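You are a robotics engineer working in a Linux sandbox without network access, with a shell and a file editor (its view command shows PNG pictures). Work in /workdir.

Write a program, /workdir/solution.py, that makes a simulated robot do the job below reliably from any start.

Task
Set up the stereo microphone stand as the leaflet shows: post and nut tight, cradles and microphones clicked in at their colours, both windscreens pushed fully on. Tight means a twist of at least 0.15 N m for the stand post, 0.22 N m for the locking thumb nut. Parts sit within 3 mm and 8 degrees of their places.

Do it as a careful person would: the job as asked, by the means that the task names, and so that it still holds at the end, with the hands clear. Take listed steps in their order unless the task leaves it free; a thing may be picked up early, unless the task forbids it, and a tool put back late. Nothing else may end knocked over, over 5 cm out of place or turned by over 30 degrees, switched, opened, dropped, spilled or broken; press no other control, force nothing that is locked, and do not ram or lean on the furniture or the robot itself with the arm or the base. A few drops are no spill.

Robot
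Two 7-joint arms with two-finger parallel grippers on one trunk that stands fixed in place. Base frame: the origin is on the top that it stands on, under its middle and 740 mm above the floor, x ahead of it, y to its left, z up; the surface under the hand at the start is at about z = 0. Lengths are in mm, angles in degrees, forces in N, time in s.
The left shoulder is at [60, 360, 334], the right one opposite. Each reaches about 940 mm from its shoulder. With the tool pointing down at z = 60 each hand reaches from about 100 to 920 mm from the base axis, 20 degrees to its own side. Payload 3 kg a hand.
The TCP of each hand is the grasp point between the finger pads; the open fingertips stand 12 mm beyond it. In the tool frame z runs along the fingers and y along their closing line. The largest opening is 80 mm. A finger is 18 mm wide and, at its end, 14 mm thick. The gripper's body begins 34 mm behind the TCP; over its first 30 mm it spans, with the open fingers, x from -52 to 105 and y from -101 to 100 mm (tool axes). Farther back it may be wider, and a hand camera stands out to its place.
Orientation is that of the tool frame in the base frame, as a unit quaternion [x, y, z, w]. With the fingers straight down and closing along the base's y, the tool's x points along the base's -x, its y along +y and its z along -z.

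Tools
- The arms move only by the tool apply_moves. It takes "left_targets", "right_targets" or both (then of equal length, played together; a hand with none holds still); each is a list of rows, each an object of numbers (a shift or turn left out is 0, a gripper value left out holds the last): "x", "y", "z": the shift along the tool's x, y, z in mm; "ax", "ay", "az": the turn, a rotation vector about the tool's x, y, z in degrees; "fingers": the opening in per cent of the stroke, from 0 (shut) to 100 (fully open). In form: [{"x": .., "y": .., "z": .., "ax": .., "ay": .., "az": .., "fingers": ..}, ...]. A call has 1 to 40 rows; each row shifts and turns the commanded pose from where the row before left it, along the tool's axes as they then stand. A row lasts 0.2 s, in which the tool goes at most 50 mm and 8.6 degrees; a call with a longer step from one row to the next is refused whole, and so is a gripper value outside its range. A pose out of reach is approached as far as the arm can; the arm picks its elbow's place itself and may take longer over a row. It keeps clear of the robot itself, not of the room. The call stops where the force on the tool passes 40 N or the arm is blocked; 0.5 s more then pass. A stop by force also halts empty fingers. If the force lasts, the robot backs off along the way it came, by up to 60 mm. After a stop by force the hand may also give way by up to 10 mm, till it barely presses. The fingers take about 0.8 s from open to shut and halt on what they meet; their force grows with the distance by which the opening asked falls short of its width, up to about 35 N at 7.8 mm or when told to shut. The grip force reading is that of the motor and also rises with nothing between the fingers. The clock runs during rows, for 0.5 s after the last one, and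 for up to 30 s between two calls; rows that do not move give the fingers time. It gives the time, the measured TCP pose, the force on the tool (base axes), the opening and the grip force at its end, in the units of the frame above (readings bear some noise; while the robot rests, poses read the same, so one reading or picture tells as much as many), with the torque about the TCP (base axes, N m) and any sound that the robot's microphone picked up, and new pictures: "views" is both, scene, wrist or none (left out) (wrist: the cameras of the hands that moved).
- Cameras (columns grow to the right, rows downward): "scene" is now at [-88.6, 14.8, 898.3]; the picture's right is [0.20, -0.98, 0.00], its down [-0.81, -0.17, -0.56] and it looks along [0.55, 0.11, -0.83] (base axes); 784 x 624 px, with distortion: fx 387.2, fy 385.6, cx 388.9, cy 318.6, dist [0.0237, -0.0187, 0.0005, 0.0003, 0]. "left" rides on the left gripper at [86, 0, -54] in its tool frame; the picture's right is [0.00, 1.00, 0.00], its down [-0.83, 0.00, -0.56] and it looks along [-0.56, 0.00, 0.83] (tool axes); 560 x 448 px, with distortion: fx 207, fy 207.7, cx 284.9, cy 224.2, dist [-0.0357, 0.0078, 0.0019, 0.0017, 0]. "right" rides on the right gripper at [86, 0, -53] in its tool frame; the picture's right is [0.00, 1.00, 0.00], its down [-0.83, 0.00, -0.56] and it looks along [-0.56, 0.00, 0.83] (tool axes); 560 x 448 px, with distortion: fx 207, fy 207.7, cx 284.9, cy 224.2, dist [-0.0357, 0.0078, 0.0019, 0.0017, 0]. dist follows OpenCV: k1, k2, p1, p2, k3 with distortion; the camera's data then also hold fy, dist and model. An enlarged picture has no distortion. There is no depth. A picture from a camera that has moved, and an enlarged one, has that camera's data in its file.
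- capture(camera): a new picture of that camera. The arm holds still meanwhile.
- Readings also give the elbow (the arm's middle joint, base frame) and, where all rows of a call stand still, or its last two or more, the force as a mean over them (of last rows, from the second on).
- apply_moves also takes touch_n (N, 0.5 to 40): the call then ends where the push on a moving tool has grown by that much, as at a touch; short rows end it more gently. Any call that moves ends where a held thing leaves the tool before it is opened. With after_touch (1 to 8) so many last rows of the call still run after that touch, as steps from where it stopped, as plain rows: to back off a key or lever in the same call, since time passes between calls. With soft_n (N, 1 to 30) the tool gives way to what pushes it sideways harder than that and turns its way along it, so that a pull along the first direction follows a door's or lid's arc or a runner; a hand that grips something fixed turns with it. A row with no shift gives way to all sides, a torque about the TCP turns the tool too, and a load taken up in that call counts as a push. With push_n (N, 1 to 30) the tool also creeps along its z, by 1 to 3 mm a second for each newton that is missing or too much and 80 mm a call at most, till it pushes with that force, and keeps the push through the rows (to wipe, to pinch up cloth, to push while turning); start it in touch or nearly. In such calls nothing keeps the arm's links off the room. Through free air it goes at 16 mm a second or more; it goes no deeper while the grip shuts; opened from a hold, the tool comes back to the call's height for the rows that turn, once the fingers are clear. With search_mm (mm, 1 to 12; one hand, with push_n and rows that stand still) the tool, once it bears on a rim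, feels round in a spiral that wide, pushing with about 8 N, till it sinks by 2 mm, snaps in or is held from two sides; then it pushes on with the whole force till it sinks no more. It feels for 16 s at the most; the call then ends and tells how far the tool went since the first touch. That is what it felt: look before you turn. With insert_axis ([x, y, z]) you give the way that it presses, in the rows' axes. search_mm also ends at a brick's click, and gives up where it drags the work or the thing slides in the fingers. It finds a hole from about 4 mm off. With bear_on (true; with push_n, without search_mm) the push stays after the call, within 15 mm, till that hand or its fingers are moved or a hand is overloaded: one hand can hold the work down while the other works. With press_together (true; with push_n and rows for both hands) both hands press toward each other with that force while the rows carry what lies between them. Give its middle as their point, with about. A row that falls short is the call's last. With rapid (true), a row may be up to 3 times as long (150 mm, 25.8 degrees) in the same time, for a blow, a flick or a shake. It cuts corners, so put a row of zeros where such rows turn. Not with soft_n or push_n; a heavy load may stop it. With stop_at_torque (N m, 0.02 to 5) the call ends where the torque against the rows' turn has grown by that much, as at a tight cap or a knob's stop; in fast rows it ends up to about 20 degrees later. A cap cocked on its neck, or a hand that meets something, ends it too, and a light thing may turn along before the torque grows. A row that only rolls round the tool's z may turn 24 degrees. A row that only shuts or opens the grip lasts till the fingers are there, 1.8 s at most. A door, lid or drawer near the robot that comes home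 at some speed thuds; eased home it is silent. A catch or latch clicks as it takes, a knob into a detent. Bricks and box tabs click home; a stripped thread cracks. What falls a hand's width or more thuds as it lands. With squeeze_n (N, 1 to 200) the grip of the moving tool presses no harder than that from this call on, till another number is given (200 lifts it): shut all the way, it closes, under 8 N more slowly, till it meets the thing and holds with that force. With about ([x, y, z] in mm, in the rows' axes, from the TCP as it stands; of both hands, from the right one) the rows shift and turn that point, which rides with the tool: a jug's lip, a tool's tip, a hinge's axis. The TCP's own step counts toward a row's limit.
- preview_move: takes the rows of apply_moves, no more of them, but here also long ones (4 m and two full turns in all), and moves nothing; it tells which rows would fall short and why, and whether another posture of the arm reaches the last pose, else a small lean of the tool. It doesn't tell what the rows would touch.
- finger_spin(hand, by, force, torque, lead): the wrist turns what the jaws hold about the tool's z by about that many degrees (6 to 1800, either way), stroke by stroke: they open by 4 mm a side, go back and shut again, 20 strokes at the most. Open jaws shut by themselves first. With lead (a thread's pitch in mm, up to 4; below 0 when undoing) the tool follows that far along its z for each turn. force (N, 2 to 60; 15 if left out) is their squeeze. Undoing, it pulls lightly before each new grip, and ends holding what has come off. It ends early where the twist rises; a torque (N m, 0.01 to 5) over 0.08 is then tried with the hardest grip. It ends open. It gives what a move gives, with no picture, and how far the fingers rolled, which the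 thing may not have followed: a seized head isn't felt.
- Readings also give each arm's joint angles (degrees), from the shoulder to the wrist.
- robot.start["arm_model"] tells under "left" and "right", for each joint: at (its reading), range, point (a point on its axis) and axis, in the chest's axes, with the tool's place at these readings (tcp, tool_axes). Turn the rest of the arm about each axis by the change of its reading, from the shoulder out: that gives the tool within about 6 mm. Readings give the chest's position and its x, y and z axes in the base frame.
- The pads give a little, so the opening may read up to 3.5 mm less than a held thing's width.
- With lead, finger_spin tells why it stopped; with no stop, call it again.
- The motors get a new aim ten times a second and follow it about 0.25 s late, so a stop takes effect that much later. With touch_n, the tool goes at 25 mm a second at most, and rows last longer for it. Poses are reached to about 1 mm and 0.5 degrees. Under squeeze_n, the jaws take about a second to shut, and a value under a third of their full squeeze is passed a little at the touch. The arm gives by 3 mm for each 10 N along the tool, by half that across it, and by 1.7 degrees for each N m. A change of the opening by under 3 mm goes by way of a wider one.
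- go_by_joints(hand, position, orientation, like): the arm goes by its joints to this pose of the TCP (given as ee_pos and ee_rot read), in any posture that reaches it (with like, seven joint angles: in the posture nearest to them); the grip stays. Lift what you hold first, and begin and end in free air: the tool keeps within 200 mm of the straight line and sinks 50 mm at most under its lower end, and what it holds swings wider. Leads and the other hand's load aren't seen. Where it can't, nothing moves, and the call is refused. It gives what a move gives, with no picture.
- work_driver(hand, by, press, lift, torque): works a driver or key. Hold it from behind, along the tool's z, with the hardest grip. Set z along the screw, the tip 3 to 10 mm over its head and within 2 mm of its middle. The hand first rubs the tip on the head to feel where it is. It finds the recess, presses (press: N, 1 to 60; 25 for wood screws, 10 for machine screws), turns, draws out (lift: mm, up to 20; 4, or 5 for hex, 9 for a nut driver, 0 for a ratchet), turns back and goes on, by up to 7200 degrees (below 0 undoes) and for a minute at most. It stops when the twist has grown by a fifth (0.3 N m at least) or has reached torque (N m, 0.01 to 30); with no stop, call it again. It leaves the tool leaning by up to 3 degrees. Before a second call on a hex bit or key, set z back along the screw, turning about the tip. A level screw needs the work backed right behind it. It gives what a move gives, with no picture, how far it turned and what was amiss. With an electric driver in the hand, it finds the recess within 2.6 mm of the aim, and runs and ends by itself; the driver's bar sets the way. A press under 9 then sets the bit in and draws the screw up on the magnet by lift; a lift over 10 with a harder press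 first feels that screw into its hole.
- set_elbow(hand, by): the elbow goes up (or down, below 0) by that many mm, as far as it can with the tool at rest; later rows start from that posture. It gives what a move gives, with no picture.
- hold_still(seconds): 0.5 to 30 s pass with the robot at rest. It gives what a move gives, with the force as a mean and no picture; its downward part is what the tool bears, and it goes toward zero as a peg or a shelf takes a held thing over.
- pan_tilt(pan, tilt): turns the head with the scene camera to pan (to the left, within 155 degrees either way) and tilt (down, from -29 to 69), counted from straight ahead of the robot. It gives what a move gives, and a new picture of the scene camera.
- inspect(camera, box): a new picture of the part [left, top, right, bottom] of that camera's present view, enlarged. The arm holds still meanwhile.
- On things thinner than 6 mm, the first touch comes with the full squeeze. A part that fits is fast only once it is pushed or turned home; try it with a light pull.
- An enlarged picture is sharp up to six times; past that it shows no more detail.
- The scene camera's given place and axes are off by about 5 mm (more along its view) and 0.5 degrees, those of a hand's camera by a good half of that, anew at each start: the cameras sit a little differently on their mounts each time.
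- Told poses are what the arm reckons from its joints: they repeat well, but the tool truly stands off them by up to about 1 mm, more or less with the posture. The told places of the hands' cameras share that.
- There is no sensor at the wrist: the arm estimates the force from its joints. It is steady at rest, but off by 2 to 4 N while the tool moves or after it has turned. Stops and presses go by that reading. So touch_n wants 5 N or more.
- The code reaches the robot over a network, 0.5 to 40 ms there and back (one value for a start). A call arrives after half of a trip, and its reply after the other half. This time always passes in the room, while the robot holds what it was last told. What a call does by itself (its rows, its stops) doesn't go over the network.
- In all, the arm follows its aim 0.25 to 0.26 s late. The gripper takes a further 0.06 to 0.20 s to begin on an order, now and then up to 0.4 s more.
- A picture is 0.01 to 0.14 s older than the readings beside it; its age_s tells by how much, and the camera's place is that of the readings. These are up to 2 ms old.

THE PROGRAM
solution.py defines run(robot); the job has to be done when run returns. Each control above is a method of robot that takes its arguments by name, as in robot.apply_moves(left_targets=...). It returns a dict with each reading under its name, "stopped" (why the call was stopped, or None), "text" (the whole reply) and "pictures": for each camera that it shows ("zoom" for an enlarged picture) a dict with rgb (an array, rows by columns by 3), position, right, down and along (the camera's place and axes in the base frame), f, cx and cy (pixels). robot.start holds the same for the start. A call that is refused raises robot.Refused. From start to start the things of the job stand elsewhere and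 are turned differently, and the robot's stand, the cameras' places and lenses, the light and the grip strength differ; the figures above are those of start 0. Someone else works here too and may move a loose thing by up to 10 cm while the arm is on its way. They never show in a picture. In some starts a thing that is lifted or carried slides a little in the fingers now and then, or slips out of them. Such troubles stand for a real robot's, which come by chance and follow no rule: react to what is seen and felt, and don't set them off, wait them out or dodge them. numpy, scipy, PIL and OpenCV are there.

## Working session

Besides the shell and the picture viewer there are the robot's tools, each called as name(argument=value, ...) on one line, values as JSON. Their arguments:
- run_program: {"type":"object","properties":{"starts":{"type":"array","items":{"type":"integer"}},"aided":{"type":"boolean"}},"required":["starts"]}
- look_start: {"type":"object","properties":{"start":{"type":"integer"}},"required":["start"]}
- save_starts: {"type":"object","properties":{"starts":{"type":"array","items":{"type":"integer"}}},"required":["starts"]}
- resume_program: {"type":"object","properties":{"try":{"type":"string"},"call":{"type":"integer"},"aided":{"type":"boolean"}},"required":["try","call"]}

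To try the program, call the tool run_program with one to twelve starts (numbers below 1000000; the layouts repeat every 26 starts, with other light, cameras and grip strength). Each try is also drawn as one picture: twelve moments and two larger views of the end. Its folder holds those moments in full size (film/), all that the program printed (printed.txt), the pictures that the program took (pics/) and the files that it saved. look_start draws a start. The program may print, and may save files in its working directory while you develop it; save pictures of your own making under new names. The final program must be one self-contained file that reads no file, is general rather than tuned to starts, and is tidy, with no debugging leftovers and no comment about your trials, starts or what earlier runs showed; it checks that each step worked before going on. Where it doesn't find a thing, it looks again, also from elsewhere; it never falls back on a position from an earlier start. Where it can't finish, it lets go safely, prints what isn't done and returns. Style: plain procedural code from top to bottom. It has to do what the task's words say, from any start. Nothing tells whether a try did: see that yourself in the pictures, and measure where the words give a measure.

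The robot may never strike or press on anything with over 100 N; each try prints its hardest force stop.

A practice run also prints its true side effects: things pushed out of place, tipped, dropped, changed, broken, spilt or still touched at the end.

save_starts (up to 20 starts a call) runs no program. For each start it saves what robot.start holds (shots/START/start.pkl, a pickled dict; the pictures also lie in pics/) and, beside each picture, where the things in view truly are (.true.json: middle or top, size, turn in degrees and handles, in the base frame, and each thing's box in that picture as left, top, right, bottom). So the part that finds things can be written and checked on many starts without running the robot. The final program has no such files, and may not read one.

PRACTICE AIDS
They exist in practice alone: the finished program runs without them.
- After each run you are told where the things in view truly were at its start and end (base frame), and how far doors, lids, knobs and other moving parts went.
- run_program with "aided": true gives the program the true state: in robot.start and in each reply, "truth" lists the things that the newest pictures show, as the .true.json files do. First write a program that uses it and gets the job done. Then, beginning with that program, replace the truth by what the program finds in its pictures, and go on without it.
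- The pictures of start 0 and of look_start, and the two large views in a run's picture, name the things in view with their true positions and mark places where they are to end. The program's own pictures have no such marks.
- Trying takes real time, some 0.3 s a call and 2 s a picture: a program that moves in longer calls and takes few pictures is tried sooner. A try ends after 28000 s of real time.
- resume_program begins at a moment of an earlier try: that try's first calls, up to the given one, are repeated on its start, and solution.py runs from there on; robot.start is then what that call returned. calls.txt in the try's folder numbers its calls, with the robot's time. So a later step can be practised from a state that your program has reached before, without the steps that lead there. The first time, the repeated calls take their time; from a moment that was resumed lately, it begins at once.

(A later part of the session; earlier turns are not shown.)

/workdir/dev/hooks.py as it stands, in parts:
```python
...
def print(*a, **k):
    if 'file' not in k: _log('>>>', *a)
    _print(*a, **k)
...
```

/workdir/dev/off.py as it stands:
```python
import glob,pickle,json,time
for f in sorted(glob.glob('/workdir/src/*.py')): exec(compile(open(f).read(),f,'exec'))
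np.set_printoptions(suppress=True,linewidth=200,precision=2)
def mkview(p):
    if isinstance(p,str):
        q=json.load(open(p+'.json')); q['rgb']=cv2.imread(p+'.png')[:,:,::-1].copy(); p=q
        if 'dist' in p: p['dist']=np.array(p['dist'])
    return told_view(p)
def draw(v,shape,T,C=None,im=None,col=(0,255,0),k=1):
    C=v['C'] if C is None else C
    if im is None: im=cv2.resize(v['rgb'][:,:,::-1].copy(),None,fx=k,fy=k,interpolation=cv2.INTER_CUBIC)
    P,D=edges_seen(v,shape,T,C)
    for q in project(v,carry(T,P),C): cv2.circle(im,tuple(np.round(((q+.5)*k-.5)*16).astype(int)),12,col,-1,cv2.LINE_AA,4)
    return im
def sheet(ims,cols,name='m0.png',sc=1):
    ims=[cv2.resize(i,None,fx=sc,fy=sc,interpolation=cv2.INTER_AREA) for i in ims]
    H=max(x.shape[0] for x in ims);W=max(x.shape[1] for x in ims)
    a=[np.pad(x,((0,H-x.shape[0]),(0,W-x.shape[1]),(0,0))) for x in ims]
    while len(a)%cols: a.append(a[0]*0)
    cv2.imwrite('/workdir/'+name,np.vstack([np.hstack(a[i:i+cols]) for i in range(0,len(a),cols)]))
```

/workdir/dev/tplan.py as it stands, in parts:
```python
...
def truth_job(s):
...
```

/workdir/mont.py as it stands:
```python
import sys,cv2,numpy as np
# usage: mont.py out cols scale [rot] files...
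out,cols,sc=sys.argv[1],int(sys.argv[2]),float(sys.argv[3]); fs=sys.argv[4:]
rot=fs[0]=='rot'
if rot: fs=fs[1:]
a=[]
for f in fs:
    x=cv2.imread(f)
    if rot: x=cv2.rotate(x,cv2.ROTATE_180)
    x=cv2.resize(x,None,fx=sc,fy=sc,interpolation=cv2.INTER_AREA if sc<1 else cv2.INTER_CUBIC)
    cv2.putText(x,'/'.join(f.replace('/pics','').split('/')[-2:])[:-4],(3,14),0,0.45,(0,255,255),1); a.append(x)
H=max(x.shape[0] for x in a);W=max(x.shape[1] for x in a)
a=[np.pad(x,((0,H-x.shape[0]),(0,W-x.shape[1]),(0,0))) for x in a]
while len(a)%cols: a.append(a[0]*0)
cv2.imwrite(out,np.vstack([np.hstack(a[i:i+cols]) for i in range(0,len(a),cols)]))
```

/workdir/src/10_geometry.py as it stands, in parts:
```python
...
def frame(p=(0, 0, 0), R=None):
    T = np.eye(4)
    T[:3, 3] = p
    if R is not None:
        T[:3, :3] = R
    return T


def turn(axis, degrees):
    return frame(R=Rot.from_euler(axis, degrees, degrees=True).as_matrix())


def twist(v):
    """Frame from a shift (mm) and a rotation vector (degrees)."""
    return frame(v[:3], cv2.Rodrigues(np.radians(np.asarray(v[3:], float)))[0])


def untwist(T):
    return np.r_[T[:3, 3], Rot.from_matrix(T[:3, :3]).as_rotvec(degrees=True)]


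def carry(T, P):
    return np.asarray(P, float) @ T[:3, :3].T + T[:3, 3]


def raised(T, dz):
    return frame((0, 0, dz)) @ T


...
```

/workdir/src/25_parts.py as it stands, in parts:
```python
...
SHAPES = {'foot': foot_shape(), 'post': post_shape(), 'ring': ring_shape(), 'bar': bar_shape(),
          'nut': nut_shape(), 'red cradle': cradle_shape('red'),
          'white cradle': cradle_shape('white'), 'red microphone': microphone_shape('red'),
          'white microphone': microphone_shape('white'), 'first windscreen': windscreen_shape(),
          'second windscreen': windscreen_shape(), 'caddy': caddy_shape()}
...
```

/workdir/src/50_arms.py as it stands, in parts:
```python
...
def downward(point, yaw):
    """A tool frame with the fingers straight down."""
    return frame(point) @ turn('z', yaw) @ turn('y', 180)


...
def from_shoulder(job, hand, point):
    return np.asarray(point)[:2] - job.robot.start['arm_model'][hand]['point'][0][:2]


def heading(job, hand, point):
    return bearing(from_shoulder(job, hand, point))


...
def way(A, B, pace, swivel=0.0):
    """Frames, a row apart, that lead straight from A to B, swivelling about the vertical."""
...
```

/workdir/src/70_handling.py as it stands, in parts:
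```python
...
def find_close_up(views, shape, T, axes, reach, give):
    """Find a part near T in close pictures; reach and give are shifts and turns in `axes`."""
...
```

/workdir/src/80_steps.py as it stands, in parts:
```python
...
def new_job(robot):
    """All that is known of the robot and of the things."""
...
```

View /workdir/runs/026_start0/film.png

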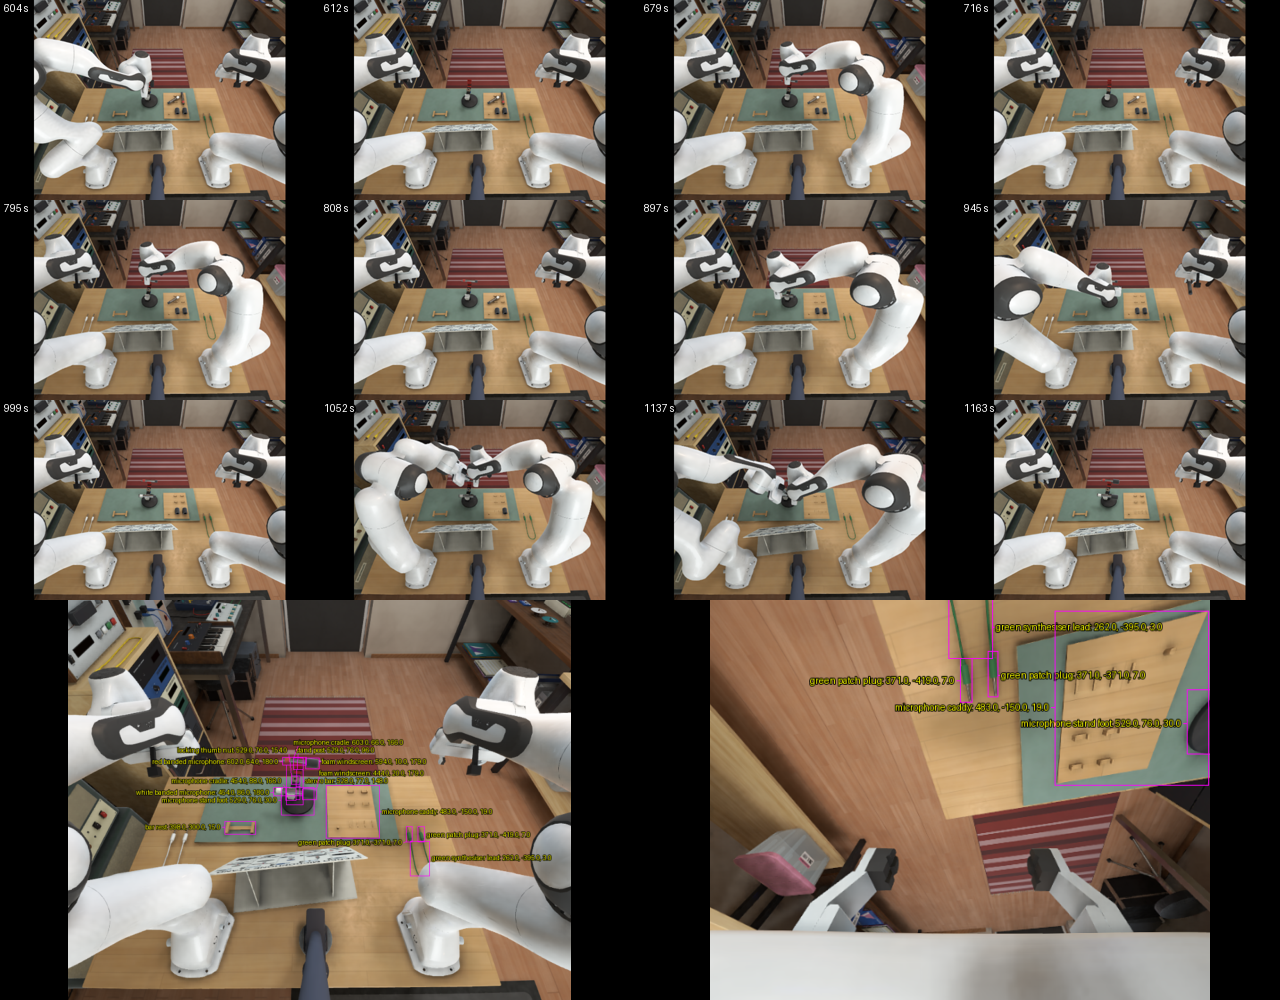

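```bash
cd /workdir && awk '($1>=615 && $1<=643) || ($1>=673 && $1<=704)' runs/026_start0/trace.txt | sed 's/apply_//; s/  */ /g; s/\. / /g; s/\[ /[/g' | cut -c1-150
```

```text
615 1022.9 r [593 -36.2 235.2] yaw 85.4 lean 0.8 F [0.6 1.7 0.8] w 34.8 34.8 j [16 20 17 108 -6 54 -50.] e [227 -288 605.]
616 1024.0 r [592.2 -35.1 185.6] yaw 85.4 lean 0.3 F [1.5 1.9 0.7] w 34.8 35.3 j [16 24 16 110 -8 48 -49.] e [245 -282 592.]
617 1028.5 l [605.2 139.6 277.4] yaw -94.9 lean 50.3 F [-1 2.6 0 ] w 0.0 25.5 j [32 12 -24 119 64 66 -123.] e [195 314 628.]
618 1030.6 l [601.1 73.3 215.7] yaw -94.8 lean 50.2 F [0.1 0.7 -0.2] w 0.0 25.6 j [34 20 -18 117 72 59 -126.] e [223 280 605.]
619 1031.7 l [600.1 72.2 205.6] yaw -94.8 lean 49.7 F [-0.9 1.5 1.6] w 0.0 25.6 j [34 20 -18 118 72 58 -127.] e [226 277 603.]
620 1032.8 l [600.1 72.2 205.6] yaw -94.8 lean 49.7 F [-1.6 2 1.8] w 0.0 25.7 j [34 20 -18 118 72 58 -127.] e [226 277 603.]
621 1034.2 l [600.3 72.4 204.1] yaw -94.8 lean 49.7 F [-1 2.2 1.7] w 0.0 25.7 j [34 20 -18 118 72 58 -127.] e [226 276 602.]
622 1035.5 l [600.4 72.4 204 ] yaw -94.8 lean 49.7 F [-1 1.9 3.2] w 0.0 25.9 j [34 21 -18 118 73 58 -127.] e [226 276 602.]
623 1036.8 l [600.4 72.5 204 ] yaw -94.8 lean 49.7 F [-0.9 1.9 3.3] w 0.0 25.9 j [34 21 -18 118 73 58 -127.] e [226 276 602.]
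624 1038.2 l [600.5 72.5 203.9] yaw -94.7 lean 49.9 F [-1.3 1.5 6 ] w 0.0 25.6 j [34 21 -18 118 73 58 -127.] e [227 276 602.]
625 1039.5 l [600.5 72.5 203.9] yaw -94.7 lean 49.9 F [-1.2 1.5 5.7] w 0.0 25.2 j [34 21 -18 118 73 58 -127.] e [227 276 602.]
626 1040.8 l [600.6 72.4 203.8] yaw -94.7 lean 49.9 F [-2.2 1.5 7.4] w 0.0 25.7 j [34 21 -18 118 73 58 -127.] e [227 276 602.]
627 1042.2 l [600.7 72.4 203.8] yaw -94.7 lean 50.0 F [-2.6 2.5 10.4] w 0.0 25.7 j [34 21 -18 118 73 58 -127.] e [227 276 602.]
629 1043.4 r [593.6 -26.4 185.3] yaw 85.4 lean 0.8 F [1.5 2.2 0.7] w 34.8 34.9 j [17 24 16 109 -8 48 -48.] e [248 -280 589.]
630 1051.0 r [596.6 5.3 185.5] yaw 85.4 lean 0.8 F [-1.2 1.3 -0.3] w 34.8 34.9 j [19 28 17 104 -9 50 -46.] e [257 -267 578.]
631 1052.3 r [596.3 6 185.9] yaw 85.4 lean 0.7 F [-0.9 -0.2 -2.2] w 34.8 34.9 j [19 28 16 104 -9 50 -46.] e [257 -266 577.]
632 1053.7 r [596.3 6.8 185.7] yaw 85.4 lean 0.7 F [-0.1 1.8 -0.5] w 34.8 35.3 j [19 28 17 104 -9 50 -45.] e [257 -266 577.]
633 1055.0 r [596.3 6.7 185.7] yaw 85.4 lean 0.7 F [-0.1 1.7 -0.5] w 34.8 35.0 j [19 28 17 104 -9 50 -45.] e [257 -266 577.]
634 1056.3 r [596.4 7.3 185.7] yaw 85.4 lean 0.7 F [0.2 -0.1 -0.3] w 34.8 34.4 j [19 28 17 104 -9 50 -45.] e [257 -266 577.]
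635 1057.6 r [596.3 7.5 185.8] yaw 85.4 lean 0.7 F [0.2 0 -0.3] w 34.8 34.8 j [19 28 17 104 -9 50 -45.] e [257 -266 577.]
636 1059.0 r [596.4 7.7 185.8] yaw 85.4 lean 0.7 F [-0.1 -1.1 -0.3] w 34.8 34.9 j [19 28 17 104 -9 50 -45.] e [257 -266 577.]
637 1060.3 r [597 8.3 185.8] yaw 85.2 lean 0.7 F [0.1 -2.9 0.3] w 34.8 35.0 j [19 28 16 103 -9 50 -45.] e [258 -265 576.]
638 1061.6 r [596.5 9.8 186.1] yaw 85.2 lean 0.7 F [-0.2 0.9 -0.5] w 46.8 0.1 j [20 28 17 103 -9 50 -45.] e [258 -265 576.]
639 1062.6 r [595 -6 185.9] yaw 85.2 lean 0.7 F [0.1 1 0.5] w 46.8 0.2 j [18 26 16 106 -9 49 -46.] e [253 -272 582.]
640 1064.1 r [595.7 -7.1 235.9] yaw 85.8 lean 0.8 F [-0.1 0.9 -0.7] w 46.8 0.1 j [17 22 18 104 -7 55 -48.] e [237 -279 596.]
641 1065.0 l [599.5 72 214.6] yaw -94.6 lean 49.8 F [-0.3 0.8 -2.2] w 0.0 25.9 j [34 19 -18 118 72 58 -126.] e [221 280 606.]
642 1067.9 l [606.1 140.5 275.8] yaw -94.7 lean 49.8 F [0.5 0.5 -0.8] w 0.0 25.5 j [30 12 -22 119 63 65 -122.] e [197 316 627.]
643 1072.3 l [449.5 439.4 329.6] yaw 11.5 lean 0.2 F [0.4 -2.9 -0.9] w 0.0 26.1 j [-8 -26 -3 146 -2 61 1.] e [-5 355 654.]
673 1104.6 r [445 -26.9 235 ] yaw 86.2 lean 0.4 F [-0.3 1.5 0.4] w 34.8 35.3 j [18 1 22 133 -0 46 -45.] e [126 -305 649.]
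674 1105.8 r [445.1 -26.3 184.5] yaw 86.7 lean 0.6 F [1.1 0.1 -0.8] w 34.8 34.7 j [19 7 22 135 -4 38 -43.] e [157 -295 639.]
675 1110.3 l [456.1 150.4 275.3] yaw -93.8 lean 50.0 F [0.4 3.3 0.2] w 0.0 25.6 j [78 -29 -63 151 39 38 -108.] e [107 494 628.]
676 1111.7 l [450.5 81.6 213.7] yaw -93.8 lean 50.0 F [-1.2 2.4 1.5] w 0.0 26.0 j [110 -24 -84 148 57 27 -121.] e [179 444 626.]
677 1112.8 l [450.8 81.6 204.6] yaw -93.8 lean 50.0 F [0.4 3.1 1.3] w 0.0 25.8 j [114 -25 -87 148 58 26 -122.] e [187 444 623.]
678 1114.0 l [450.8 81.7 204.6] yaw -93.8 lean 49.9 F [0.6 2.8 0.6] w 0.0 25.7 j [114 -25 -87 148 58 26 -122.] e [187 444 623.]
679 1115.3 l [451.1 81.7 204 ] yaw -93.8 lean 50.0 F [0.5 2 2.6] w 0.0 25.8 j [114 -25 -87 148 58 26 -122.] e [187 444 623.]
680 1116.6 l [451.1 81.7 203.9] yaw -93.8 lean 50.0 F [0 1.7 4.9] w 0.0 25.5 j [114 -25 -87 148 58 26 -122.] e [187 444 623.]
681 1118.0 l [451.1 81.7 203.8] yaw -93.8 lean 50.1 F [-0.6 1.8 9.5] w 0.0 25.5 j [114 -25 -87 148 58 26 -122.] e [188 445 623.]
683 1119.3 r [444.7 -17 184.7] yaw 86.7 lean 0.5 F [0.5 1.6 -0.2] w 34.8 35.2 j [19 8 22 134 -4 39 -42.] e [161 -292 637.]
684 1120.2 r [446.1 -16.8 184.8] yaw 86.7 lean 0.5 F [0.5 2.5 -1.1] w 34.8 35.1 j [19 8 22 134 -4 39 -42.] e [161 -292 637.]
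685 1121.1 r [446.1 -16.9 184.8] yaw 86.2 lean 1.0 F [0.7 2.1 -1.1] w 34.8 34.9 j [19 8 22 134 -4 38 -42.] e [161 -292 637.]
686 1122.0 r [445 -17 184.7] yaw 86.2 lean 1.0 F [0.3 1.9 -0.4] w 34.8 34.8 j [19 8 22 134 -4 38 -42.] e [160 -292 637.]
687 1123.0 r [445.1 -16.9 184.7] yaw 86.2 lean 0.6 F [-0.1 1.7 -0.2] w 34.8 34.8 j [19 8 22 134 -4 39 -42.] e [161 -292 637.]
688 1130.5 r [444.4 12.6 183.9] yaw 86.7 lean 0.3 F [-10.1 -8.1 2.8] w 34.8 34.5 j [21 11 23 130 -6 40 -38.] e [174 -281 630.]
689 1131.8 r [444.5 13.2 184 ] yaw 86.5 lean 0.4 F [-7.5 -6.4 1.7] w 34.8 34.9 j [21 11 23 130 -6 40 -38.] e [174 -281 630.]
690 1133.2 r [444.5 13.7 184.1] yaw 86.4 lean 0.4 F [-7.2 -6.1 1.5] w 34.8 35.5 j [21 11 23 129 -6 41 -38.] e [174 -281 630.]
691 1134.5 r [444.7 14.2 184.1] yaw 86.4 lean 0.4 F [-7 -6.3 1.9] w 34.8 35.3 j [21 11 23 129 -6 41 -38.] e [175 -281 629.]
692 1135.8 r [444.9 15 184.1] yaw 86.3 lean 0.3 F [-7 -7.4 2.7] w 34.8 35.0 j [22 11 23 129 -6 41 -38.] e [175 -280 629.]
693 1137.2 r [445 15.5 184.1] yaw 86.2 lean 0.3 F [-6.2 -6.1 2.3] w 34.8 35.0 j [22 11 23 129 -6 41 -38.] e [175 -280 629.]
694 1138.5 r [445.1 16.3 184.1] yaw 86.2 lean 0.3 F [-7.2 -7.7 2 ] w 34.8 35.5 j [22 11 23 129 -6 41 -37.] e [176 -280 629.]
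695 1139.8 r [445.2 16.7 184.1] yaw 86.1 lean 0.3 F [-6.6 -6.6 1.9] w 34.8 35.4 j [22 12 23 129 -6 41 -37.] e [176 -280 629.]
696 1141.2 r [445.3 17.1 184 ] yaw 86.1 lean 0.3 F [-7.8 -8.5 2.7] w 34.8 34.6 j [22 12 23 129 -6 41 -37.] e [176 -279 628.]
697 1142.5 r [445.4 17.5 184 ] yaw 86.1 lean 0.3 F [-7 -7.7 2.1] w 34.8 34.9 j [22 12 23 129 -6 41 -37.] e [177 -279 628.]
698 1143.8 r [445.5 17.9 184.1] yaw 86.0 lean 0.3 F [-5.7 -7.9 2.7] w 34.8 35.1 j [22 12 23 129 -7 41 -37.] e [177 -279 628.]
699 1145.2 r [448.1 20.3 184.5] yaw 86.4 lean 0.6 F [0.8 1.9 -1.3] w 46.8 0.0 j [22 12 23 128 -7 40 -37.] e [178 -279 628.]
700 1146.1 r [447.2 2.5 184.6] yaw 86.4 lean 0.6 F [-0.2 1.2 -0.8] w 46.8 0.0 j [20 10 22 131 -6 39 -39.] e [170 -285 632.]
701 1147.6 r [446.4 2.5 234.3] yaw 86.5 lean 0.5 F [-0.2 1.9 -0.2] w 46.8 0.0 j [20 4 23 129 -2 47 -42.] e [143 -295 643.]
702 1148.6 l [451 81.8 213.7] yaw -93.8 lean 50.0 F [-0.3 1.1 -0.7] w 0.0 25.6 j [110 -23 -84 148 58 28 -121.] e [177 441 628.]
703 1150.7 l [454.9 150.8 274.9] yaw -93.7 lean 49.9 F [0.7 1.1 -1.6] w 0.0 25.2 j [77 -29 -62 151 40 38 -108.] e [105 492 630.]
704 1155.0 l [448.8 439.9 329.4] yaw 11.8 lean 0.1 F [0.5 -3 -1.6] w 0.0 25.5 j [-10 -26 -2 146 -1 60 1.] e [-5 351 654.]
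```

```bash
cd /workdir && cat >> dev/off.py <<'EOF'
def load_close(f):
    vs,n,T,axes,reach,give=pickle.load(open(f,'rb'))
    for v in vs: v['screens']=[(SHAPES[s] if isinstance(s,str) else s,b) for s,b in v['screens']]
    return vs,SHAPES[n],T,axes,reach,give
EOF
python3 - <<'EOF'
exec(open('dev/off.py').read())
ims=[]
for a,b in ((613,628),(671,682)):
    A=load_close(f'runs/026_start0/close_{a:04d}.pkl'); B=load_close(f'runs/026_start0/close_{b:04d}.pkl')
    M,_=find_close_up(*A); W,_=find_close_up(*B)
    ims.append(draw(A[0][0],A[1],M)); ims.append(draw(A[0][1],A[1],M))
    im=draw(B[0][0],B[1],W); ims.append(draw(B[0][0],A[1],M,im=im,col=(0,0,255)))
    print(inv(M)@W[:,3], M[:3,3],M[:3,2],W[:3,3],W[:3,2])
sheet(ims,3)
EOF
for r in 013 014 015 016 018 019 020; do echo == $r; head -c 700 runs/${r}_start0/printed.txt; echo; done
```

```text
[ 0.01  0.41 75.95  1.  ] [600.22  65.57 178.9 ] [-0.08 -1.    0.  ] [593.51 -10.09 179.07] [-0.09 -1.    0.01]
[ 0.17  0.14 75.97  1.  ] [450.69  75.47 178.06] [-0.07 -1.    0.01] [445.52  -0.32 178.64] [-0.06 -1.    0.01]
== 013
/workdir/runs/013_start0 True 2
626 [-0.3, 0.3, -0.7] [1.1, 0.4, -0.1];624 [0.2, -0.0, 0.5] [0.3, 1.2, 1.2];623 [-0.2, -0.6, -0.6] [0.9, 1.0, 0.1];621 [0.1, 0.1, 0.2] [0.3, 1.2, -0.3];620 [0.2, 0.7, 0.2] [0.9, 1.5, -0.4];618 [0.3, -0.8, 0.2] [0.6, 1.0, 0.1];617 [-0.0, 0.3, -0.2] [1.4, 0.7, -0.3];615 [-0.5, 0.6, -0.2] [1.6, -0.6, -0.6];614 [0.4, -0.8, -0.3] [1.4, 0.3, -0.7];612 [0.2, 0.1, 0.4] [0.3, 0.5, -1.6];611 [-0.2, 0.6, 0.4] [1.7, -0.1, -1.1];609 [-0.1, 0.2, -0.7] [1.9, 1.0, 0.2];608 [0.2, -0.2, 0.3] [1.7, 0.9, 0.1];606 [-0.4, -0.5, 0.2] [1.1, 0.2, 0.1];605 [0.1, 0.4, 0.0] [1.3, 0.7, -0.3];603 [0.3, -0.2, -0.2] [1.8, 1.4, 0.4];602 [-0.1, 0.4, -0.5] [1.6, 0.7, 0.1];600 [0.6, -0.1, 0.4] [
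== 014
t=466.2 left p=[483.7, 151.0, 178.9] F=[2.2, 0.2, -1.0] M=[0.22, -0.04, -0.04] w=39.6 g=0.1 []
[484.4233 149.2633 179.3   ] [-0.9, 21.1, 1.4, 138.3, 86.8, 88.4, -69.3]
t=468.0 left p=[483.8, 151.0, 179.7] F=[2.0, 0.3, -1.7] M=[0.11, -0.12, -0.08] w=19.2 g=21.0 []
   red banded microphone [[535.0, 144.0, 180.0], 87.0, 11, [168.0, 191.0]]
t=472.4 right p=[593.7, 141.6, 179.3] F=[2.0, -0.1, -0.6] M=[-0.09, 0.02, -0.3] w=34.8 g=34.8 []
   microphone stand foot {'centre': [527.0, 70.0, 30.0], 'yaw': -155.0, 'tilt': 0, 'foot_top_z': [9.0, 51.0]}
   damping ring {'centre': [528.0, 70.0, 134.0], 'yaw': -10.0, 'tilt': 0, 'foot_top_z': [129.0, 138.0]}
   stereo bar {'centre': [528.0, 70.0, 148.0], 'ya
== 015
[0.03, -0.13, 0.0]
{} [141.9, 178.6] [1.5, 1.4, -0.6] heard: pop [0.37, 0.17, -0.17] | [0.43, -0.1, -0.31]

== 016
t=466.8 left p=[522.7, 151.1, 208.0] F=[1.5, 0.2, 0.2] M=[0.25, -0.08, 0.05] w=0.0 g=25.7 []
near  [620.8,139.8,179.6][1.7,0.8,-0.1]
in  [617.1,140.3,179.3][1.9,1.2,-0.1]
in  [615.1,140.2,179.1][1.8,1.0,-0.9]
in  [611.9,140.3,179.1][1.2,0.8,-1.6]
in  [608.9,141.0,179.6][1.7,1.3,-1.8]
in  [605.9,141.0,179.2][1.5,0.4,-1.0]
press  [522.9,151.2,214.4][1.0,-0.5,-1.4]
unpress 
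0 y 1 3  pop [605.9,140.9,179.2][1.6,0.4,-1.0] [605.6,142.0,179.3][2.3,0.1,-1.8] 
press  [523.3,150.8,214.6][1.2,0.8,-2.4]
unpress 
0 y -1 10  [606.0,140.9,179.0][1.3,1.4,-1.1] [605.7,137.8,179.1][0.4,3.1,-1.4] 
press  [523.1,151.0,214.6][2.5,0.4,-1.5]
unpress 
0 z 1 10  [605.7,141.1,179.8][0.5,1.5,-0.3] [605.7,140.8,176.9][
== 018
   microphone stand foot [[527.0, 70.0, 30.0], -155.0, 0, [9.0, 51.0]]
   stereo bar [[528.0, 70.0, 148.0], 86.0, 0, [138.0, 158.0]]
   stand post [[527.0, 70.0, 96.0], 90.0, 0, [39.0, 153.0]]
   locking thumb nut [[527.0, 70.0, 154.0], 78.0, 0, [146.0, 162.0]]
0.0:-0.04 -0.2:0.09 -1.0:0.06 -1.5:0.23 -2.1:0.1 -2.3:0.12 -2.9:0.04 -3.5:0.05 -4.0:0.13 -4.2:0.2 -4.8:0.08 -5.3:0.14 -5.9:0.19 -6.3:0.28 -6.9:0.18 -7.4:0.19
   microphone stand foot [[528.0, 70.0, 30.0], -156.0, 0, [9.0, 51.0]]
   stereo bar [[528.0, 70.0, 148.0], 83.0, 0, [138.0, 158.0]]
   stand post [[528.0, 70.0, 96.0], 89.0, 0, [39.0, 153.0]]
   locking thumb nut [[528.0, 70.0, 154.0], 71.0, 0, [146.0, 162.0]]
-7.3:-0.05 -7.0:-0
== 019
[-0.07, -0.07, -0.09, -0.13, -0.11, -0.06, -0.09, -0.12]
[-0.3, -0.21, -0.22, -0.17]
['stopped', 'text', 'every row is in reach', 'truth', 'pictures']
-2:-0.13 -4:-0.07 -6:-0.23[-155,90,86,78]
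-4:-0.17 -2:-0.16 0:-0.19[-155,90,86,78]
-1:0.12 -3:-0.10 -4:-0.04[-156,90,85,74] -6:-0.01 -7:0.12 -9:0.17[-156,89,83,69] -10:0.08 -12:0.08 -13:0.10[-157,88,81,65] -15:0.05 -16:0.11 -18:0.13[-158,88,80,63] -19:0.14 -21:0.08 -22:0.14[-158,87,79,61] -23:0.07 -25:-0.05 -27:0.01[-158,87,79,60]
-26:-0.25 -24:-0.13 -23:-0.17[-158,87,79,62] -21:-0.15 -20:-0.23 -18:-0.25[-158,87,80,62] -17:-0.13 -15:-0.12 -14:-0.26[-158,87,80,63] -12:-0.29 -11:-0.29 -9:-0.21[-158,90,83,67] -8:-0.06 -6:-0.35 -5:-0.22[-158,93,87
== 020
[-155, 90, 88, 78]
0.22 [-155, 90, 88, 78] t=344.8 left p=[526.1, 69.7, 162.5] F=[2.2, 0.4, -1.9] M=[0.07, -0.02, -0.16] w=47.6 g=0.1 ['fingers rolled: 0.0', 'strokes: 2', 'stopped: the twist at the wrist rose to the torque asked for']
0.3 [-155, 90, 88, 77] t=357.7 left p=[526.1, 69.7, 162.5] F=[1.6, 1.3, 0.8] M=[-0.12, 0.1, -0.19] w=47.6 g=0.0 ['fingers rolled: 1.0', 'strokes: 2', 'stopped: the twist at the wrist rose to the torque asked for']
0.4 [-155, 90, 88, 76] t=367.7 left p=[527.6, 69.7, 162.4] F=[0.7, 1.9, -0.3] M=[-0.28, -0.01, -0.19] w=47.7 g=0.0 ['fingers rolled: 120.0', 'strokes: 2']
0.5 [-155, 90, 88, 76] t=385.1 left p=[526.1, 70.1, 162.6] F=[1.9, -0.7, 0.4] M=[-0.07, 0.16, -
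```

View /workdir/m0.png

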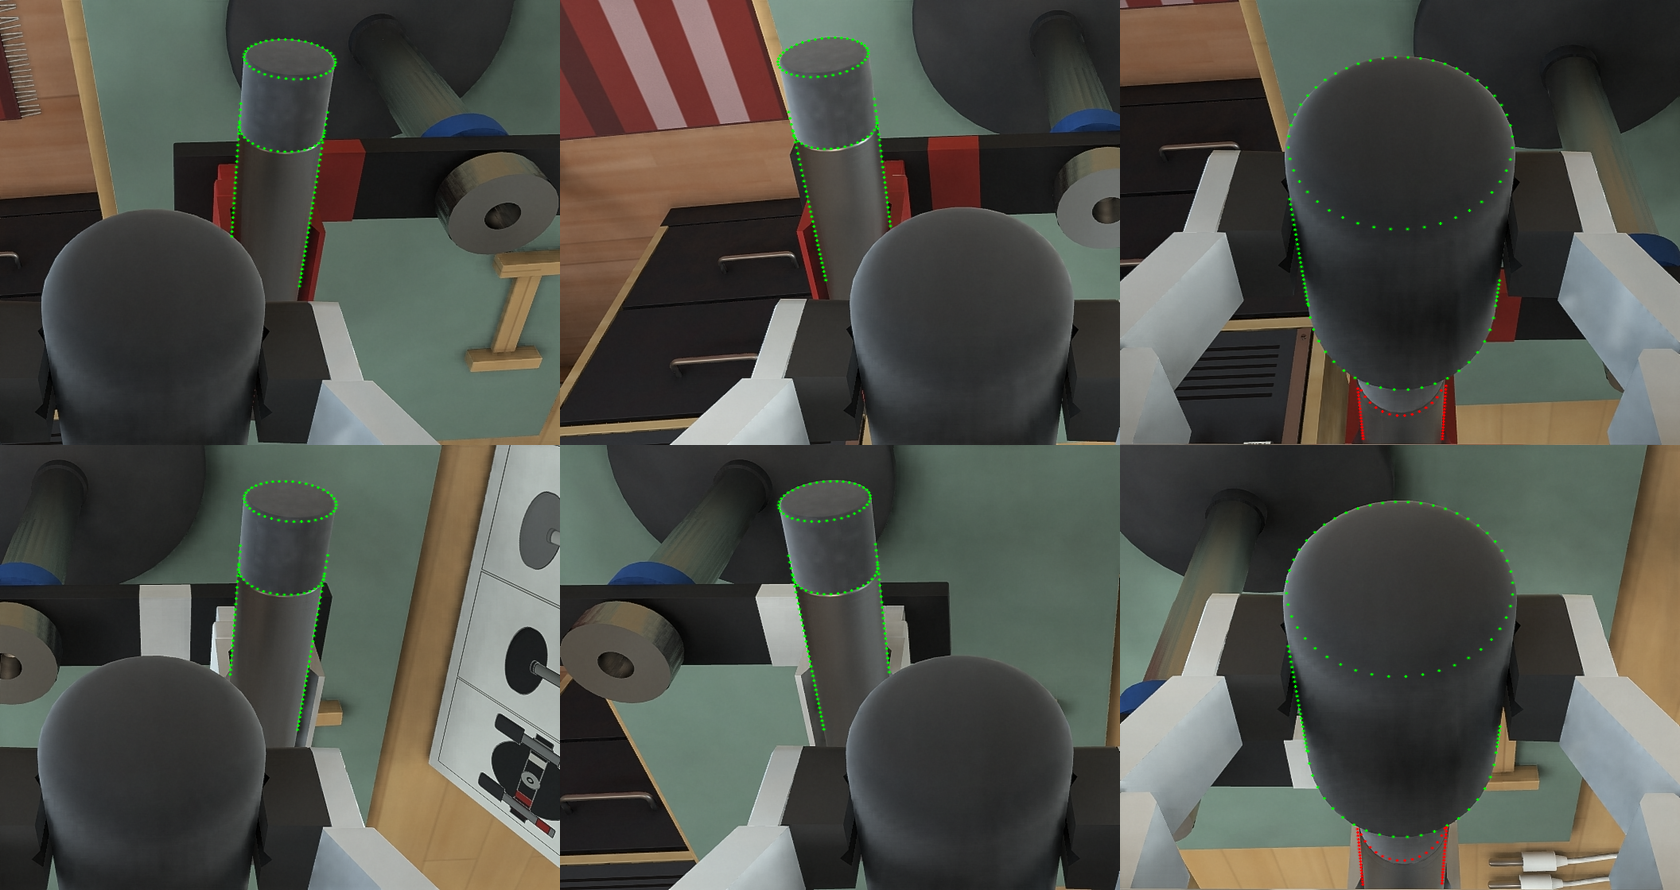

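```bash
cd /workdir && cat > dev/ik.py <<'EOF'
exec(open('dev/off.py').read())
st=pickle.load(open('shots/0/start.pkl','rb'))
def fk(h,q):
    m=st['arm_model'][h]; T=frame((0,0,334)); J=[]
    for a,a0,p,ax in zip(q,m['at'],m['point'],m['axis']):
        J.append((carry(T,p),T[:3,:3]@ax)); T=T@frame(p)@twist(np.r_[0,0,0,np.array(ax)*(a-a0)])@frame(-np.array(p))
    X=T@frame(m['tcp'],Rot.from_matrix(np.array(m['tool_axes']).T).as_matrix())
    return X,np.array([np.r_[np.cross(ax,X[:3,3]-p)*np.pi/180,ax] for p,ax in J]).T,J
def follow(h,q,frames,W=np.ones(7)):
    q=np.array(q,float); out=[]
    for F in frames:
        for _ in range(3):
            X,J,_=fk(h,q); e=np.r_[(F-X)[:3,3],untwist(F@inv(X))[3:]]
            q+=W*(np.linalg.pinv(J*W)@e)
        out.append(q.copy())
    return np.array(out)
if __name__=='__main__':
    q0=[-8,-26,-3,146,-2,61,1]; A=fk('left',q0)[0]; print(A[:3,3])
    for p,yaw,true in (((456,150,275),-93.8,[78,-29,-63,151,39,38,-108]),((605,139.6,277),-95,[32,12,-24,119,64,66,-123])):
        B=downward(p,yaw)@turn('y',-50)
        print(follow('left',q0,way(A,B,5,yaw-11.5))[-1].round(),true)
    print(follow('left',q0,way(A,downward((547,66,190),-31),5,-42.5))[-1].round(),[19,14,13,122,-4,43,3])
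EOF
python3 dev/ik.py; python3 mont.py m0.png 2 1 runs/026_start0/film/*10*.png runs/026_start0/film/*09*.png; ls runs/026_start0/film
```

```text
[446.13 437.7  324.92]
[  79.  -30.  -63.  151.   38.   37. -107.] [78, -29, -63, 151, 39, 38, -108]
[  35.   12.  -27.  119.   64.   66. -123.] [32, 12, -24, 119, 64, 66, -123]
[ 14.  15.  17. 122.  -6.  43.   4.] [19, 14, 13, 122, -4, 43, 3]
00_604s.png
01_612s.png
02_679s.png
03_716s.png
04_795s.png
05_808s.png
06_897s.png
07_945s.png
08_999s.png
09_1052s.png
10_1137s.png
11_1163s.png
```

```bash
cd /workdir && cat > dev/tyaw.py <<'EOF'
__name__='x'; exec(open('dev/ik.py').read())
job=new_job(SimpleNamespace(start=st)); q0=[-10,-26,-1,146,0,61,0]
for x,y in product((380,411,470,530,590,646),(-60,30,110)):
    F=np.array([x,y,179.5]); o=[]
    for yaw in range(75,-20,-5):
        B=frame(F)@turn('z',yaw)
        if yaw<=heading(job,'left',F)+90 and norm(from_shoulder(job,'right',carry(B,(75,-102,0))))<750: break
    for s in (75,-75):
        T=downward(carry(B,(s,3,10)),yaw-90)@turn('y',-50)@frame((-9,0,-12)); Wt=raised(T@frame((0,0,-90)),15)
        A=fk('left',q0)[0]; Q=follow('left',q0,way(A,Wt,8,yaw-90-11.5)+way(Wt,T,8))
        R=downward(carry(B,(s,-102,6)),yaw+90); A=fk('right',q0)[0]; Q2=follow('right',q0,way(A,R,8,yaw+90+11.5))
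        o.append(f"Lj1 {Q[:,0].min():.0f}..{Q[:,0].max():.0f} {Q[-1].round().astype(int).tolist()} R{Q2[-1].round().astype(int)[[0,3,6]].tolist()}")
    print(x,y,yaw,*o)
EOF
python3 dev/tyaw.py
```

```text
380 -60 35 Lj1 -9..161 [161, -24, -117, 154, 7, -34, -31] R[21, 135, -93] Lj1 -9..46 [44, 13, 24, 155, 21, -39, -13] R[31, 162, -95]
380 30 40 Lj1 -9..133 [133, -25, -101, 166, 3, -37, -33] R[23, 122, -86] Lj1 -9..51 [48, 6, 13, 167, 14, -43, -4] R[33, 152, -92]
380 110 50 Lj1 -9..110 [110, -19, -91, 175, -5, -41, -24] R[27, 105, -86] Lj1 -9..43 [26, 2, 33, 175, 21, -47, -3] R[32, 138, -94]
411 -60 35 Lj1 -9..157 [157, -29, -114, 150, 12, -32, -40] R[18, 129, -94] Lj1 -9..52 [52, 13, 10, 153, 10, -36, -6] R[29, 157, -98]
411 30 45 Lj1 -9..142 [142, -20, -111, 163, 1, -38, -25] R[21, 115, -91] Lj1 -9..39 [33, 9, 27, 162, 21, -42, -10] R[29, 145, -100]
411 110 50 Lj1 -9..114 [114, -25, -95, 171, 1, -38, -33] R[25, 100, -88] Lj1 -9..42 [36, 3, 16, 172, 14, -45, -2] R[29, 134, -96]
470 -60 40 Lj1 -9..161 [161, -31, -120, 143, 17, -30, -43] R[15, 116, -99] Lj1 -9..38 [38, 18, 20, 145, 17, -34, -15] R[22, 146, -107]
470 30 50 Lj1 -9..149 [149, -22, -119, 155, 6, -35, -27] R[19, 101, -97] Lj1 -9..27 [21, 15, 35, 154, 27, -40, -18] R[23, 134, -108]
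470 110 55 Lj1 -9..126 [126, -23, -107, 163, 3, -37, -30] R[25, 84, -95] Lj1 -9..32 [28, 8, 19, 164, 15, -42, -6] R[23, 122, -103]
530 -60 45 Lj1 -9..165 [165, -35, -122, 133, 28, -28, -53] R[12, 101, -104] Lj1 -9..18 [14, 30, 46, 132, 40, -35, -44] R[16, 133, -115]
530 30 50 Lj1 -9..147 [147, -32, -116, 145, 17, -30, -45] R[18, 87, -100] Lj1 -9..32 [32, 16, 14, 148, 13, -34, -10] R[17, 123, -109]
530 110 45 Lj1 -9..122 [122, -44, -99, 148, 29, -24, -75] R[23, 73, -90] Lj1 -9..153 [153, -20, -118, 158, 4, -37, -24] R[20, 116, -95]
590 -60 50 Lj1 -9..53 [53, 26, -17, 109, 126, 8, -122] R[11, 84, -110] Lj1 -105..10 [-105, -32, 142, 126, -25, -25, 39] R[10, 119, -120]
590 30 40 Lj1 -9..48 [48, 20, -23, 120, 109, 24, -120] R[16, 73, -94] Lj1 -9..163 [163, -32, -120, 141, 18, -29, -44] R[14, 116, -100]
590 110 15 Lj1 -9..28 [28, 22, -16, 117, 81, 48, -122] R[19, 76, -66] Lj1 -9..124 [124, -25, -96, 141, 76, 15, -127] R[19, 116, -63]
646 -60 30 Lj1 -9..21 [21, 34, 11, 99, 80, 18, -105] R[9, 74, -95] Lj1 -9..51 [51, 25, -7, 110, 109, 15, -118] R[8, 116, -100]
646 30 10 Lj1 -9..19 [18, 33, 2, 98, 69, 45, -112] R[13, 75, -70] Lj1 -9..51 [51, 17, -24, 125, 90, 43, -124] R[14, 116, -68]
646 110 -5 Lj1 -9..15 [12, 36, -2, 92, 60, 64, -119] R[17, 74, -49] Lj1 -9..41 [41, 16, -29, 125, 72, 62, -132] R[19, 109, -41]
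```

```bash
cd /workdir && sed -i 's/for yaw in range(75,-20,-5):/for yaw in [int(sys.argv[1])]:/; s/^job=/import sys;job=/; s/(380,411,470,530,590,646),(-60,30,110)/(400,470,560,646),(-50,110)/' dev/tyaw.py && python3 dev/tyaw.py -25; python3 dev/tyaw.py -45;  python3 dev/tyaw.py -70; python3 - <<'EOF'
__name__='x';exec(open('/workdir/dev/tplan.py').read())
print([tuple(truth_job(s).place['foot'][:2,3].astype(int).tolist()) for s in range(26)])
EOF
```

```text
400 -50 -25 Lj1 -9..54 [54, 19, -19, 119, 72, 59, -128] R[17, 154, -40] Lj1 -9..110 [110, -6, -68, 148, 72, 45, -133] R[32, 166, -26]
400 110 -25 Lj1 -9..57 [57, 10, -38, 133, 64, 68, -138] R[20, 136, -19] Lj1 -9..77 [77, -31, -63, 163, 34, 43, -123] R[28, 143, -4]
470 -50 -25 Lj1 -9..39 [39, 27, -8, 107, 65, 62, -125] R[13, 142, -42] Lj1 -9..77 [77, 8, -42, 137, 73, 58, -134] R[24, 157, -30]
470 110 -25 Lj1 -9..39 [39, 19, -24, 119, 61, 72, -136] R[18, 125, -21] Lj1 -9..76 [76, -8, -62, 149, 52, 59, -137] R[25, 135, -7]
560 -50 -25 Lj1 -9..25 [25, 39, 3, 87, 55, 66, -117] R[8, 125, -43] Lj1 -9..50 [50, 18, -22, 122, 68, 64, -132] R[17, 144, -33]
560 110 -25 Lj1 -9..23 [22, 31, -10, 100, 56, 75, -130] R[16, 109, -25] Lj1 -9..48 [48, 12, -39, 131, 59, 73, -142] R[22, 123, -12]
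646 -50 -25 Lj1 -9..18 [18, 58, 11, 56, 43, 74, -107] R[6, 106, -44] Lj1 -9..32 [32, 28, -9, 105, 61, 67, -127] R[13, 129, -34]
646 110 -25 Lj1 -9..14 [11, 45, 1, 75, 49, 80, -122] R[16, 89, -29] Lj1 -9..28 [28, 23, -22, 113, 57, 78, -138] R[20, 109, -16]
400 -50 -45 Lj1 -9..47 [47, 26, -12, 108, 59, 72, -132] R[17, 161, -20] Lj1 -9..76 [76, 6, -42, 138, 59, 68, -140] R[28, 162, -2]
400 110 -45 Lj1 -9..49 [49, 16, -29, 124, 53, 79, -144] R[19, 142, 2] Lj1 -9..71 [71, -10, -57, 150, 37, 69, -143] R[25, 137, 24]
470 -50 -45 Lj1 -9..36 [36, 34, -4, 94, 53, 76, -128] R[12, 150, -21] Lj1 -9..58 [58, 14, -29, 126, 57, 74, -141] R[21, 154, -5]
470 110 -45 Lj1 -9..35 [35, 25, -18, 109, 50, 83, -141] R[17, 132, 0] Lj1 -9..56 [56, 7, -45, 136, 44, 80, -150] R[24, 130, 20]
560 -50 -45 Lj1 -9..25 [25, 50, 5, 68, 44, 83, -120] R[8, 134, -22] Lj1 -9..38 [38, 25, -16, 109, 53, 80, -138] R[16, 142, -7]
560 110 -45 Lj1 -9..22 [21, 38, -6, 87, 45, 88, -136] R[16, 117, -3] Lj1 -9..35 [35, 20, -28, 117, 45, 87, -150] R[23, 119, 14]
646 -50 -45 Lj1 -1485..23 [-637, -771, -472, 3172, 2582, -167, 1978] R[7, 117, -23] Lj1 -9..26 [25, 37, -5, 88, 47, 85, -133] R[13, 128, -9]
646 110 -45 Lj1 -242..618 [542, -419, 1643, -306, 1464, 94, -3360] R[15, 100, -7] Lj1 -9..22 [20, 32, -15, 97, 43, 92, -145] R[23, 105, 9]
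400 -50 -70 Lj1 -9..46 [46, 34, -8, 94, 45, 87, -138] R[18, 166, 7] Lj1 -9..57 [57, 16, -27, 122, 43, 85, -151] R[20, 154, 29]
400 110 -70 Lj1 -9..47 [47, 21, -22, 114, 40, 89, -152] R[17, 146, 32] Lj1 -9..55 [55, 8, -41, 134, 30, 87, -161] R[25, 126, 58]
470 -50 -70 Lj1 -9..36 [36, 44, -1, 76, 40, 94, -135] R[12, 156, 6] Lj1 -9..44 [44, 25, -18, 108, 40, 91, -150] R[16, 146, 28]
470 110 -70 Lj1 -9..35 [35, 30, -14, 98, 37, 95, -150] R[15, 137, 30] Lj1 -9..41 [41, 18, -30, 120, 30, 93, -163] R[25, 119, 52]
560 -50 -70 Lj1 -1758..395 [-873, -11919, 3050, 11983, -4828, -9082, 7220] R[8, 141, 6] Lj1 -9..30 [30, 37, -8, 86, 36, 98, -147] R[14, 134, 26]
560 110 -70 Lj1 -9..24 [18, 98, 3, -20, 40, 137, -120] R[15, 124, 27] Lj1 -9..26 [26, 30, -18, 98, 29, 100, -161] R[26, 108, 44]
646 -50 -70 Lj1 -8074..18 [-7441, -4705, 21270, -1, 1585, -4977, -19078] R[7, 126, 5] Lj1 -21980..21 [-21941, -9994, 22510, 2159, 4888, 10209, -846] R[14, 120, 23]
646 110 -70 Lj1 -2622..335 [-2561, 745, -673, -927, -355, 1141, -1203] R[16, 108, 23] Lj1 -9..17 [3, 46, 8, 72, 19, 107, -150] R[26, 93, 38]
[(527, 70), (484, 40), (444, 69), (441, 13), (502, 67), (455, 4), (468, -30), (517, 67), (468, 70), (474, 44), (471, 73), (546, -44), (522, 35), (518, 70), (638, 70), (434, 100), (526, 4), (521, -3), (411, -20), (542, 17), (437, 78), (593, 67), (529, 92), (613, 91), (522, -4), (646, -20)]
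```

```bash
cd /workdir && cat > dev/tyaw.py <<'EOF'
__name__='x'; exec(open('dev/ik.py').read())
job=new_job(SimpleNamespace(start=st)); q0=np.array([-10,-26,-1,146,0,61,0.])
def nearest(h,T,like):
    q=np.array(like,float); q=follow(h,q,way(fk(h,q)[0],T,5))[-1]
    for _ in range(200):
        J=fk(h,q)[1]; N=np.eye(7)-np.linalg.pinv(J)@J; q=follow(h,q+0.1*N@(like-q),[T])[-1]
    return q
for x,y in product((370,411,470,560,646),(-60,120)):
    F=np.array([x,y,179.5]); o=[]
    yaw=np.clip((norm(from_shoulder(job,'left',F))-720)/8,-30,0); B=frame(F)@turn('z',yaw)
    for s in (75,-75):
        T=downward(carry(B,(s,3,10)),yaw-90)@turn('y',-50)@frame((-9,0,-12)); Wt=raised(T@frame((0,0,-90)),30)
        q=nearest('left',Wt,np.array([10,0,10,130,80,60,-140.]))
        Q=follow('left',q,way(Wt,T,8)); low=min(carry(fk('left',q0+t*(q-q0))[0],[(0,0,12),(108,0,-50),(0,100,-34),(0,-100,-34)])[:,2].min() for t in np.linspace(0,1,20))
        o.append(f"Lj1 {Q[:,0].min():.0f}..{Q[:,0].max():.0f} {Q[-1].round().astype(int).tolist()} low {low:.0f}")
    print(x,y,round(yaw),*o)
EOF
python3 dev/tyaw.py
```

```text
370 -60 -25 Lj1 17..22 [22, 16, 18, 124, 66, 48, -125] low 241 Lj1 15..21 [21, -5, 26, 150, 81, 48, -134] low 241
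370 120 -30 Lj1 5..10 [10, 5, 10, 137, 56, 64, -138] low 241 Lj1 -1..6 [6, -18, 10, 163, 57, 67, -144] low 241
411 -60 -22 Lj1 17..22 [22, 20, 16, 119, 65, 49, -123] low 241 Lj1 14..19 [19, -1, 24, 146, 79, 47, -133] low 241
411 120 -30 Lj1 6..10 [10, 11, 8, 130, 54, 66, -136] low 241 Lj1 -1..5 [5, -11, 8, 156, 55, 67, -144] low 241
470 -60 -17 Lj1 17..22 [22, 25, 13, 111, 63, 49, -120] low 241 Lj1 13..18 [18, 5, 22, 139, 78, 44, -130] low 241
470 120 -30 Lj1 6..11 [11, 19, 6, 118, 51, 69, -134] low 241 Lj1 0..5 [5, -2, 6, 146, 52, 68, -143] low 241
560 -60 -8 Lj1 18..22 [22, 33, 8, 98, 62, 49, -114] low 241 Lj1 14..19 [19, 14, 18, 128, 76, 40, -125] low 241
560 120 -21 Lj1 6..10 [10, 28, 2, 103, 53, 69, -128] low 241 Lj1 1..5 [5, 7, 5, 134, 56, 65, -137] low 241
646 -60 0 Lj1 19..23 [23, 43, 4, 82, 62, 49, -106] low 241 Lj1 16..20 [20, 23, 14, 115, 74, 37, -118] low 241
646 120 -11 Lj1 6..10 [10, 38, 0, 88, 56, 68, -120] low 241 Lj1 2..7 [7, 16, 4, 123, 60, 60, -131] low 241
```

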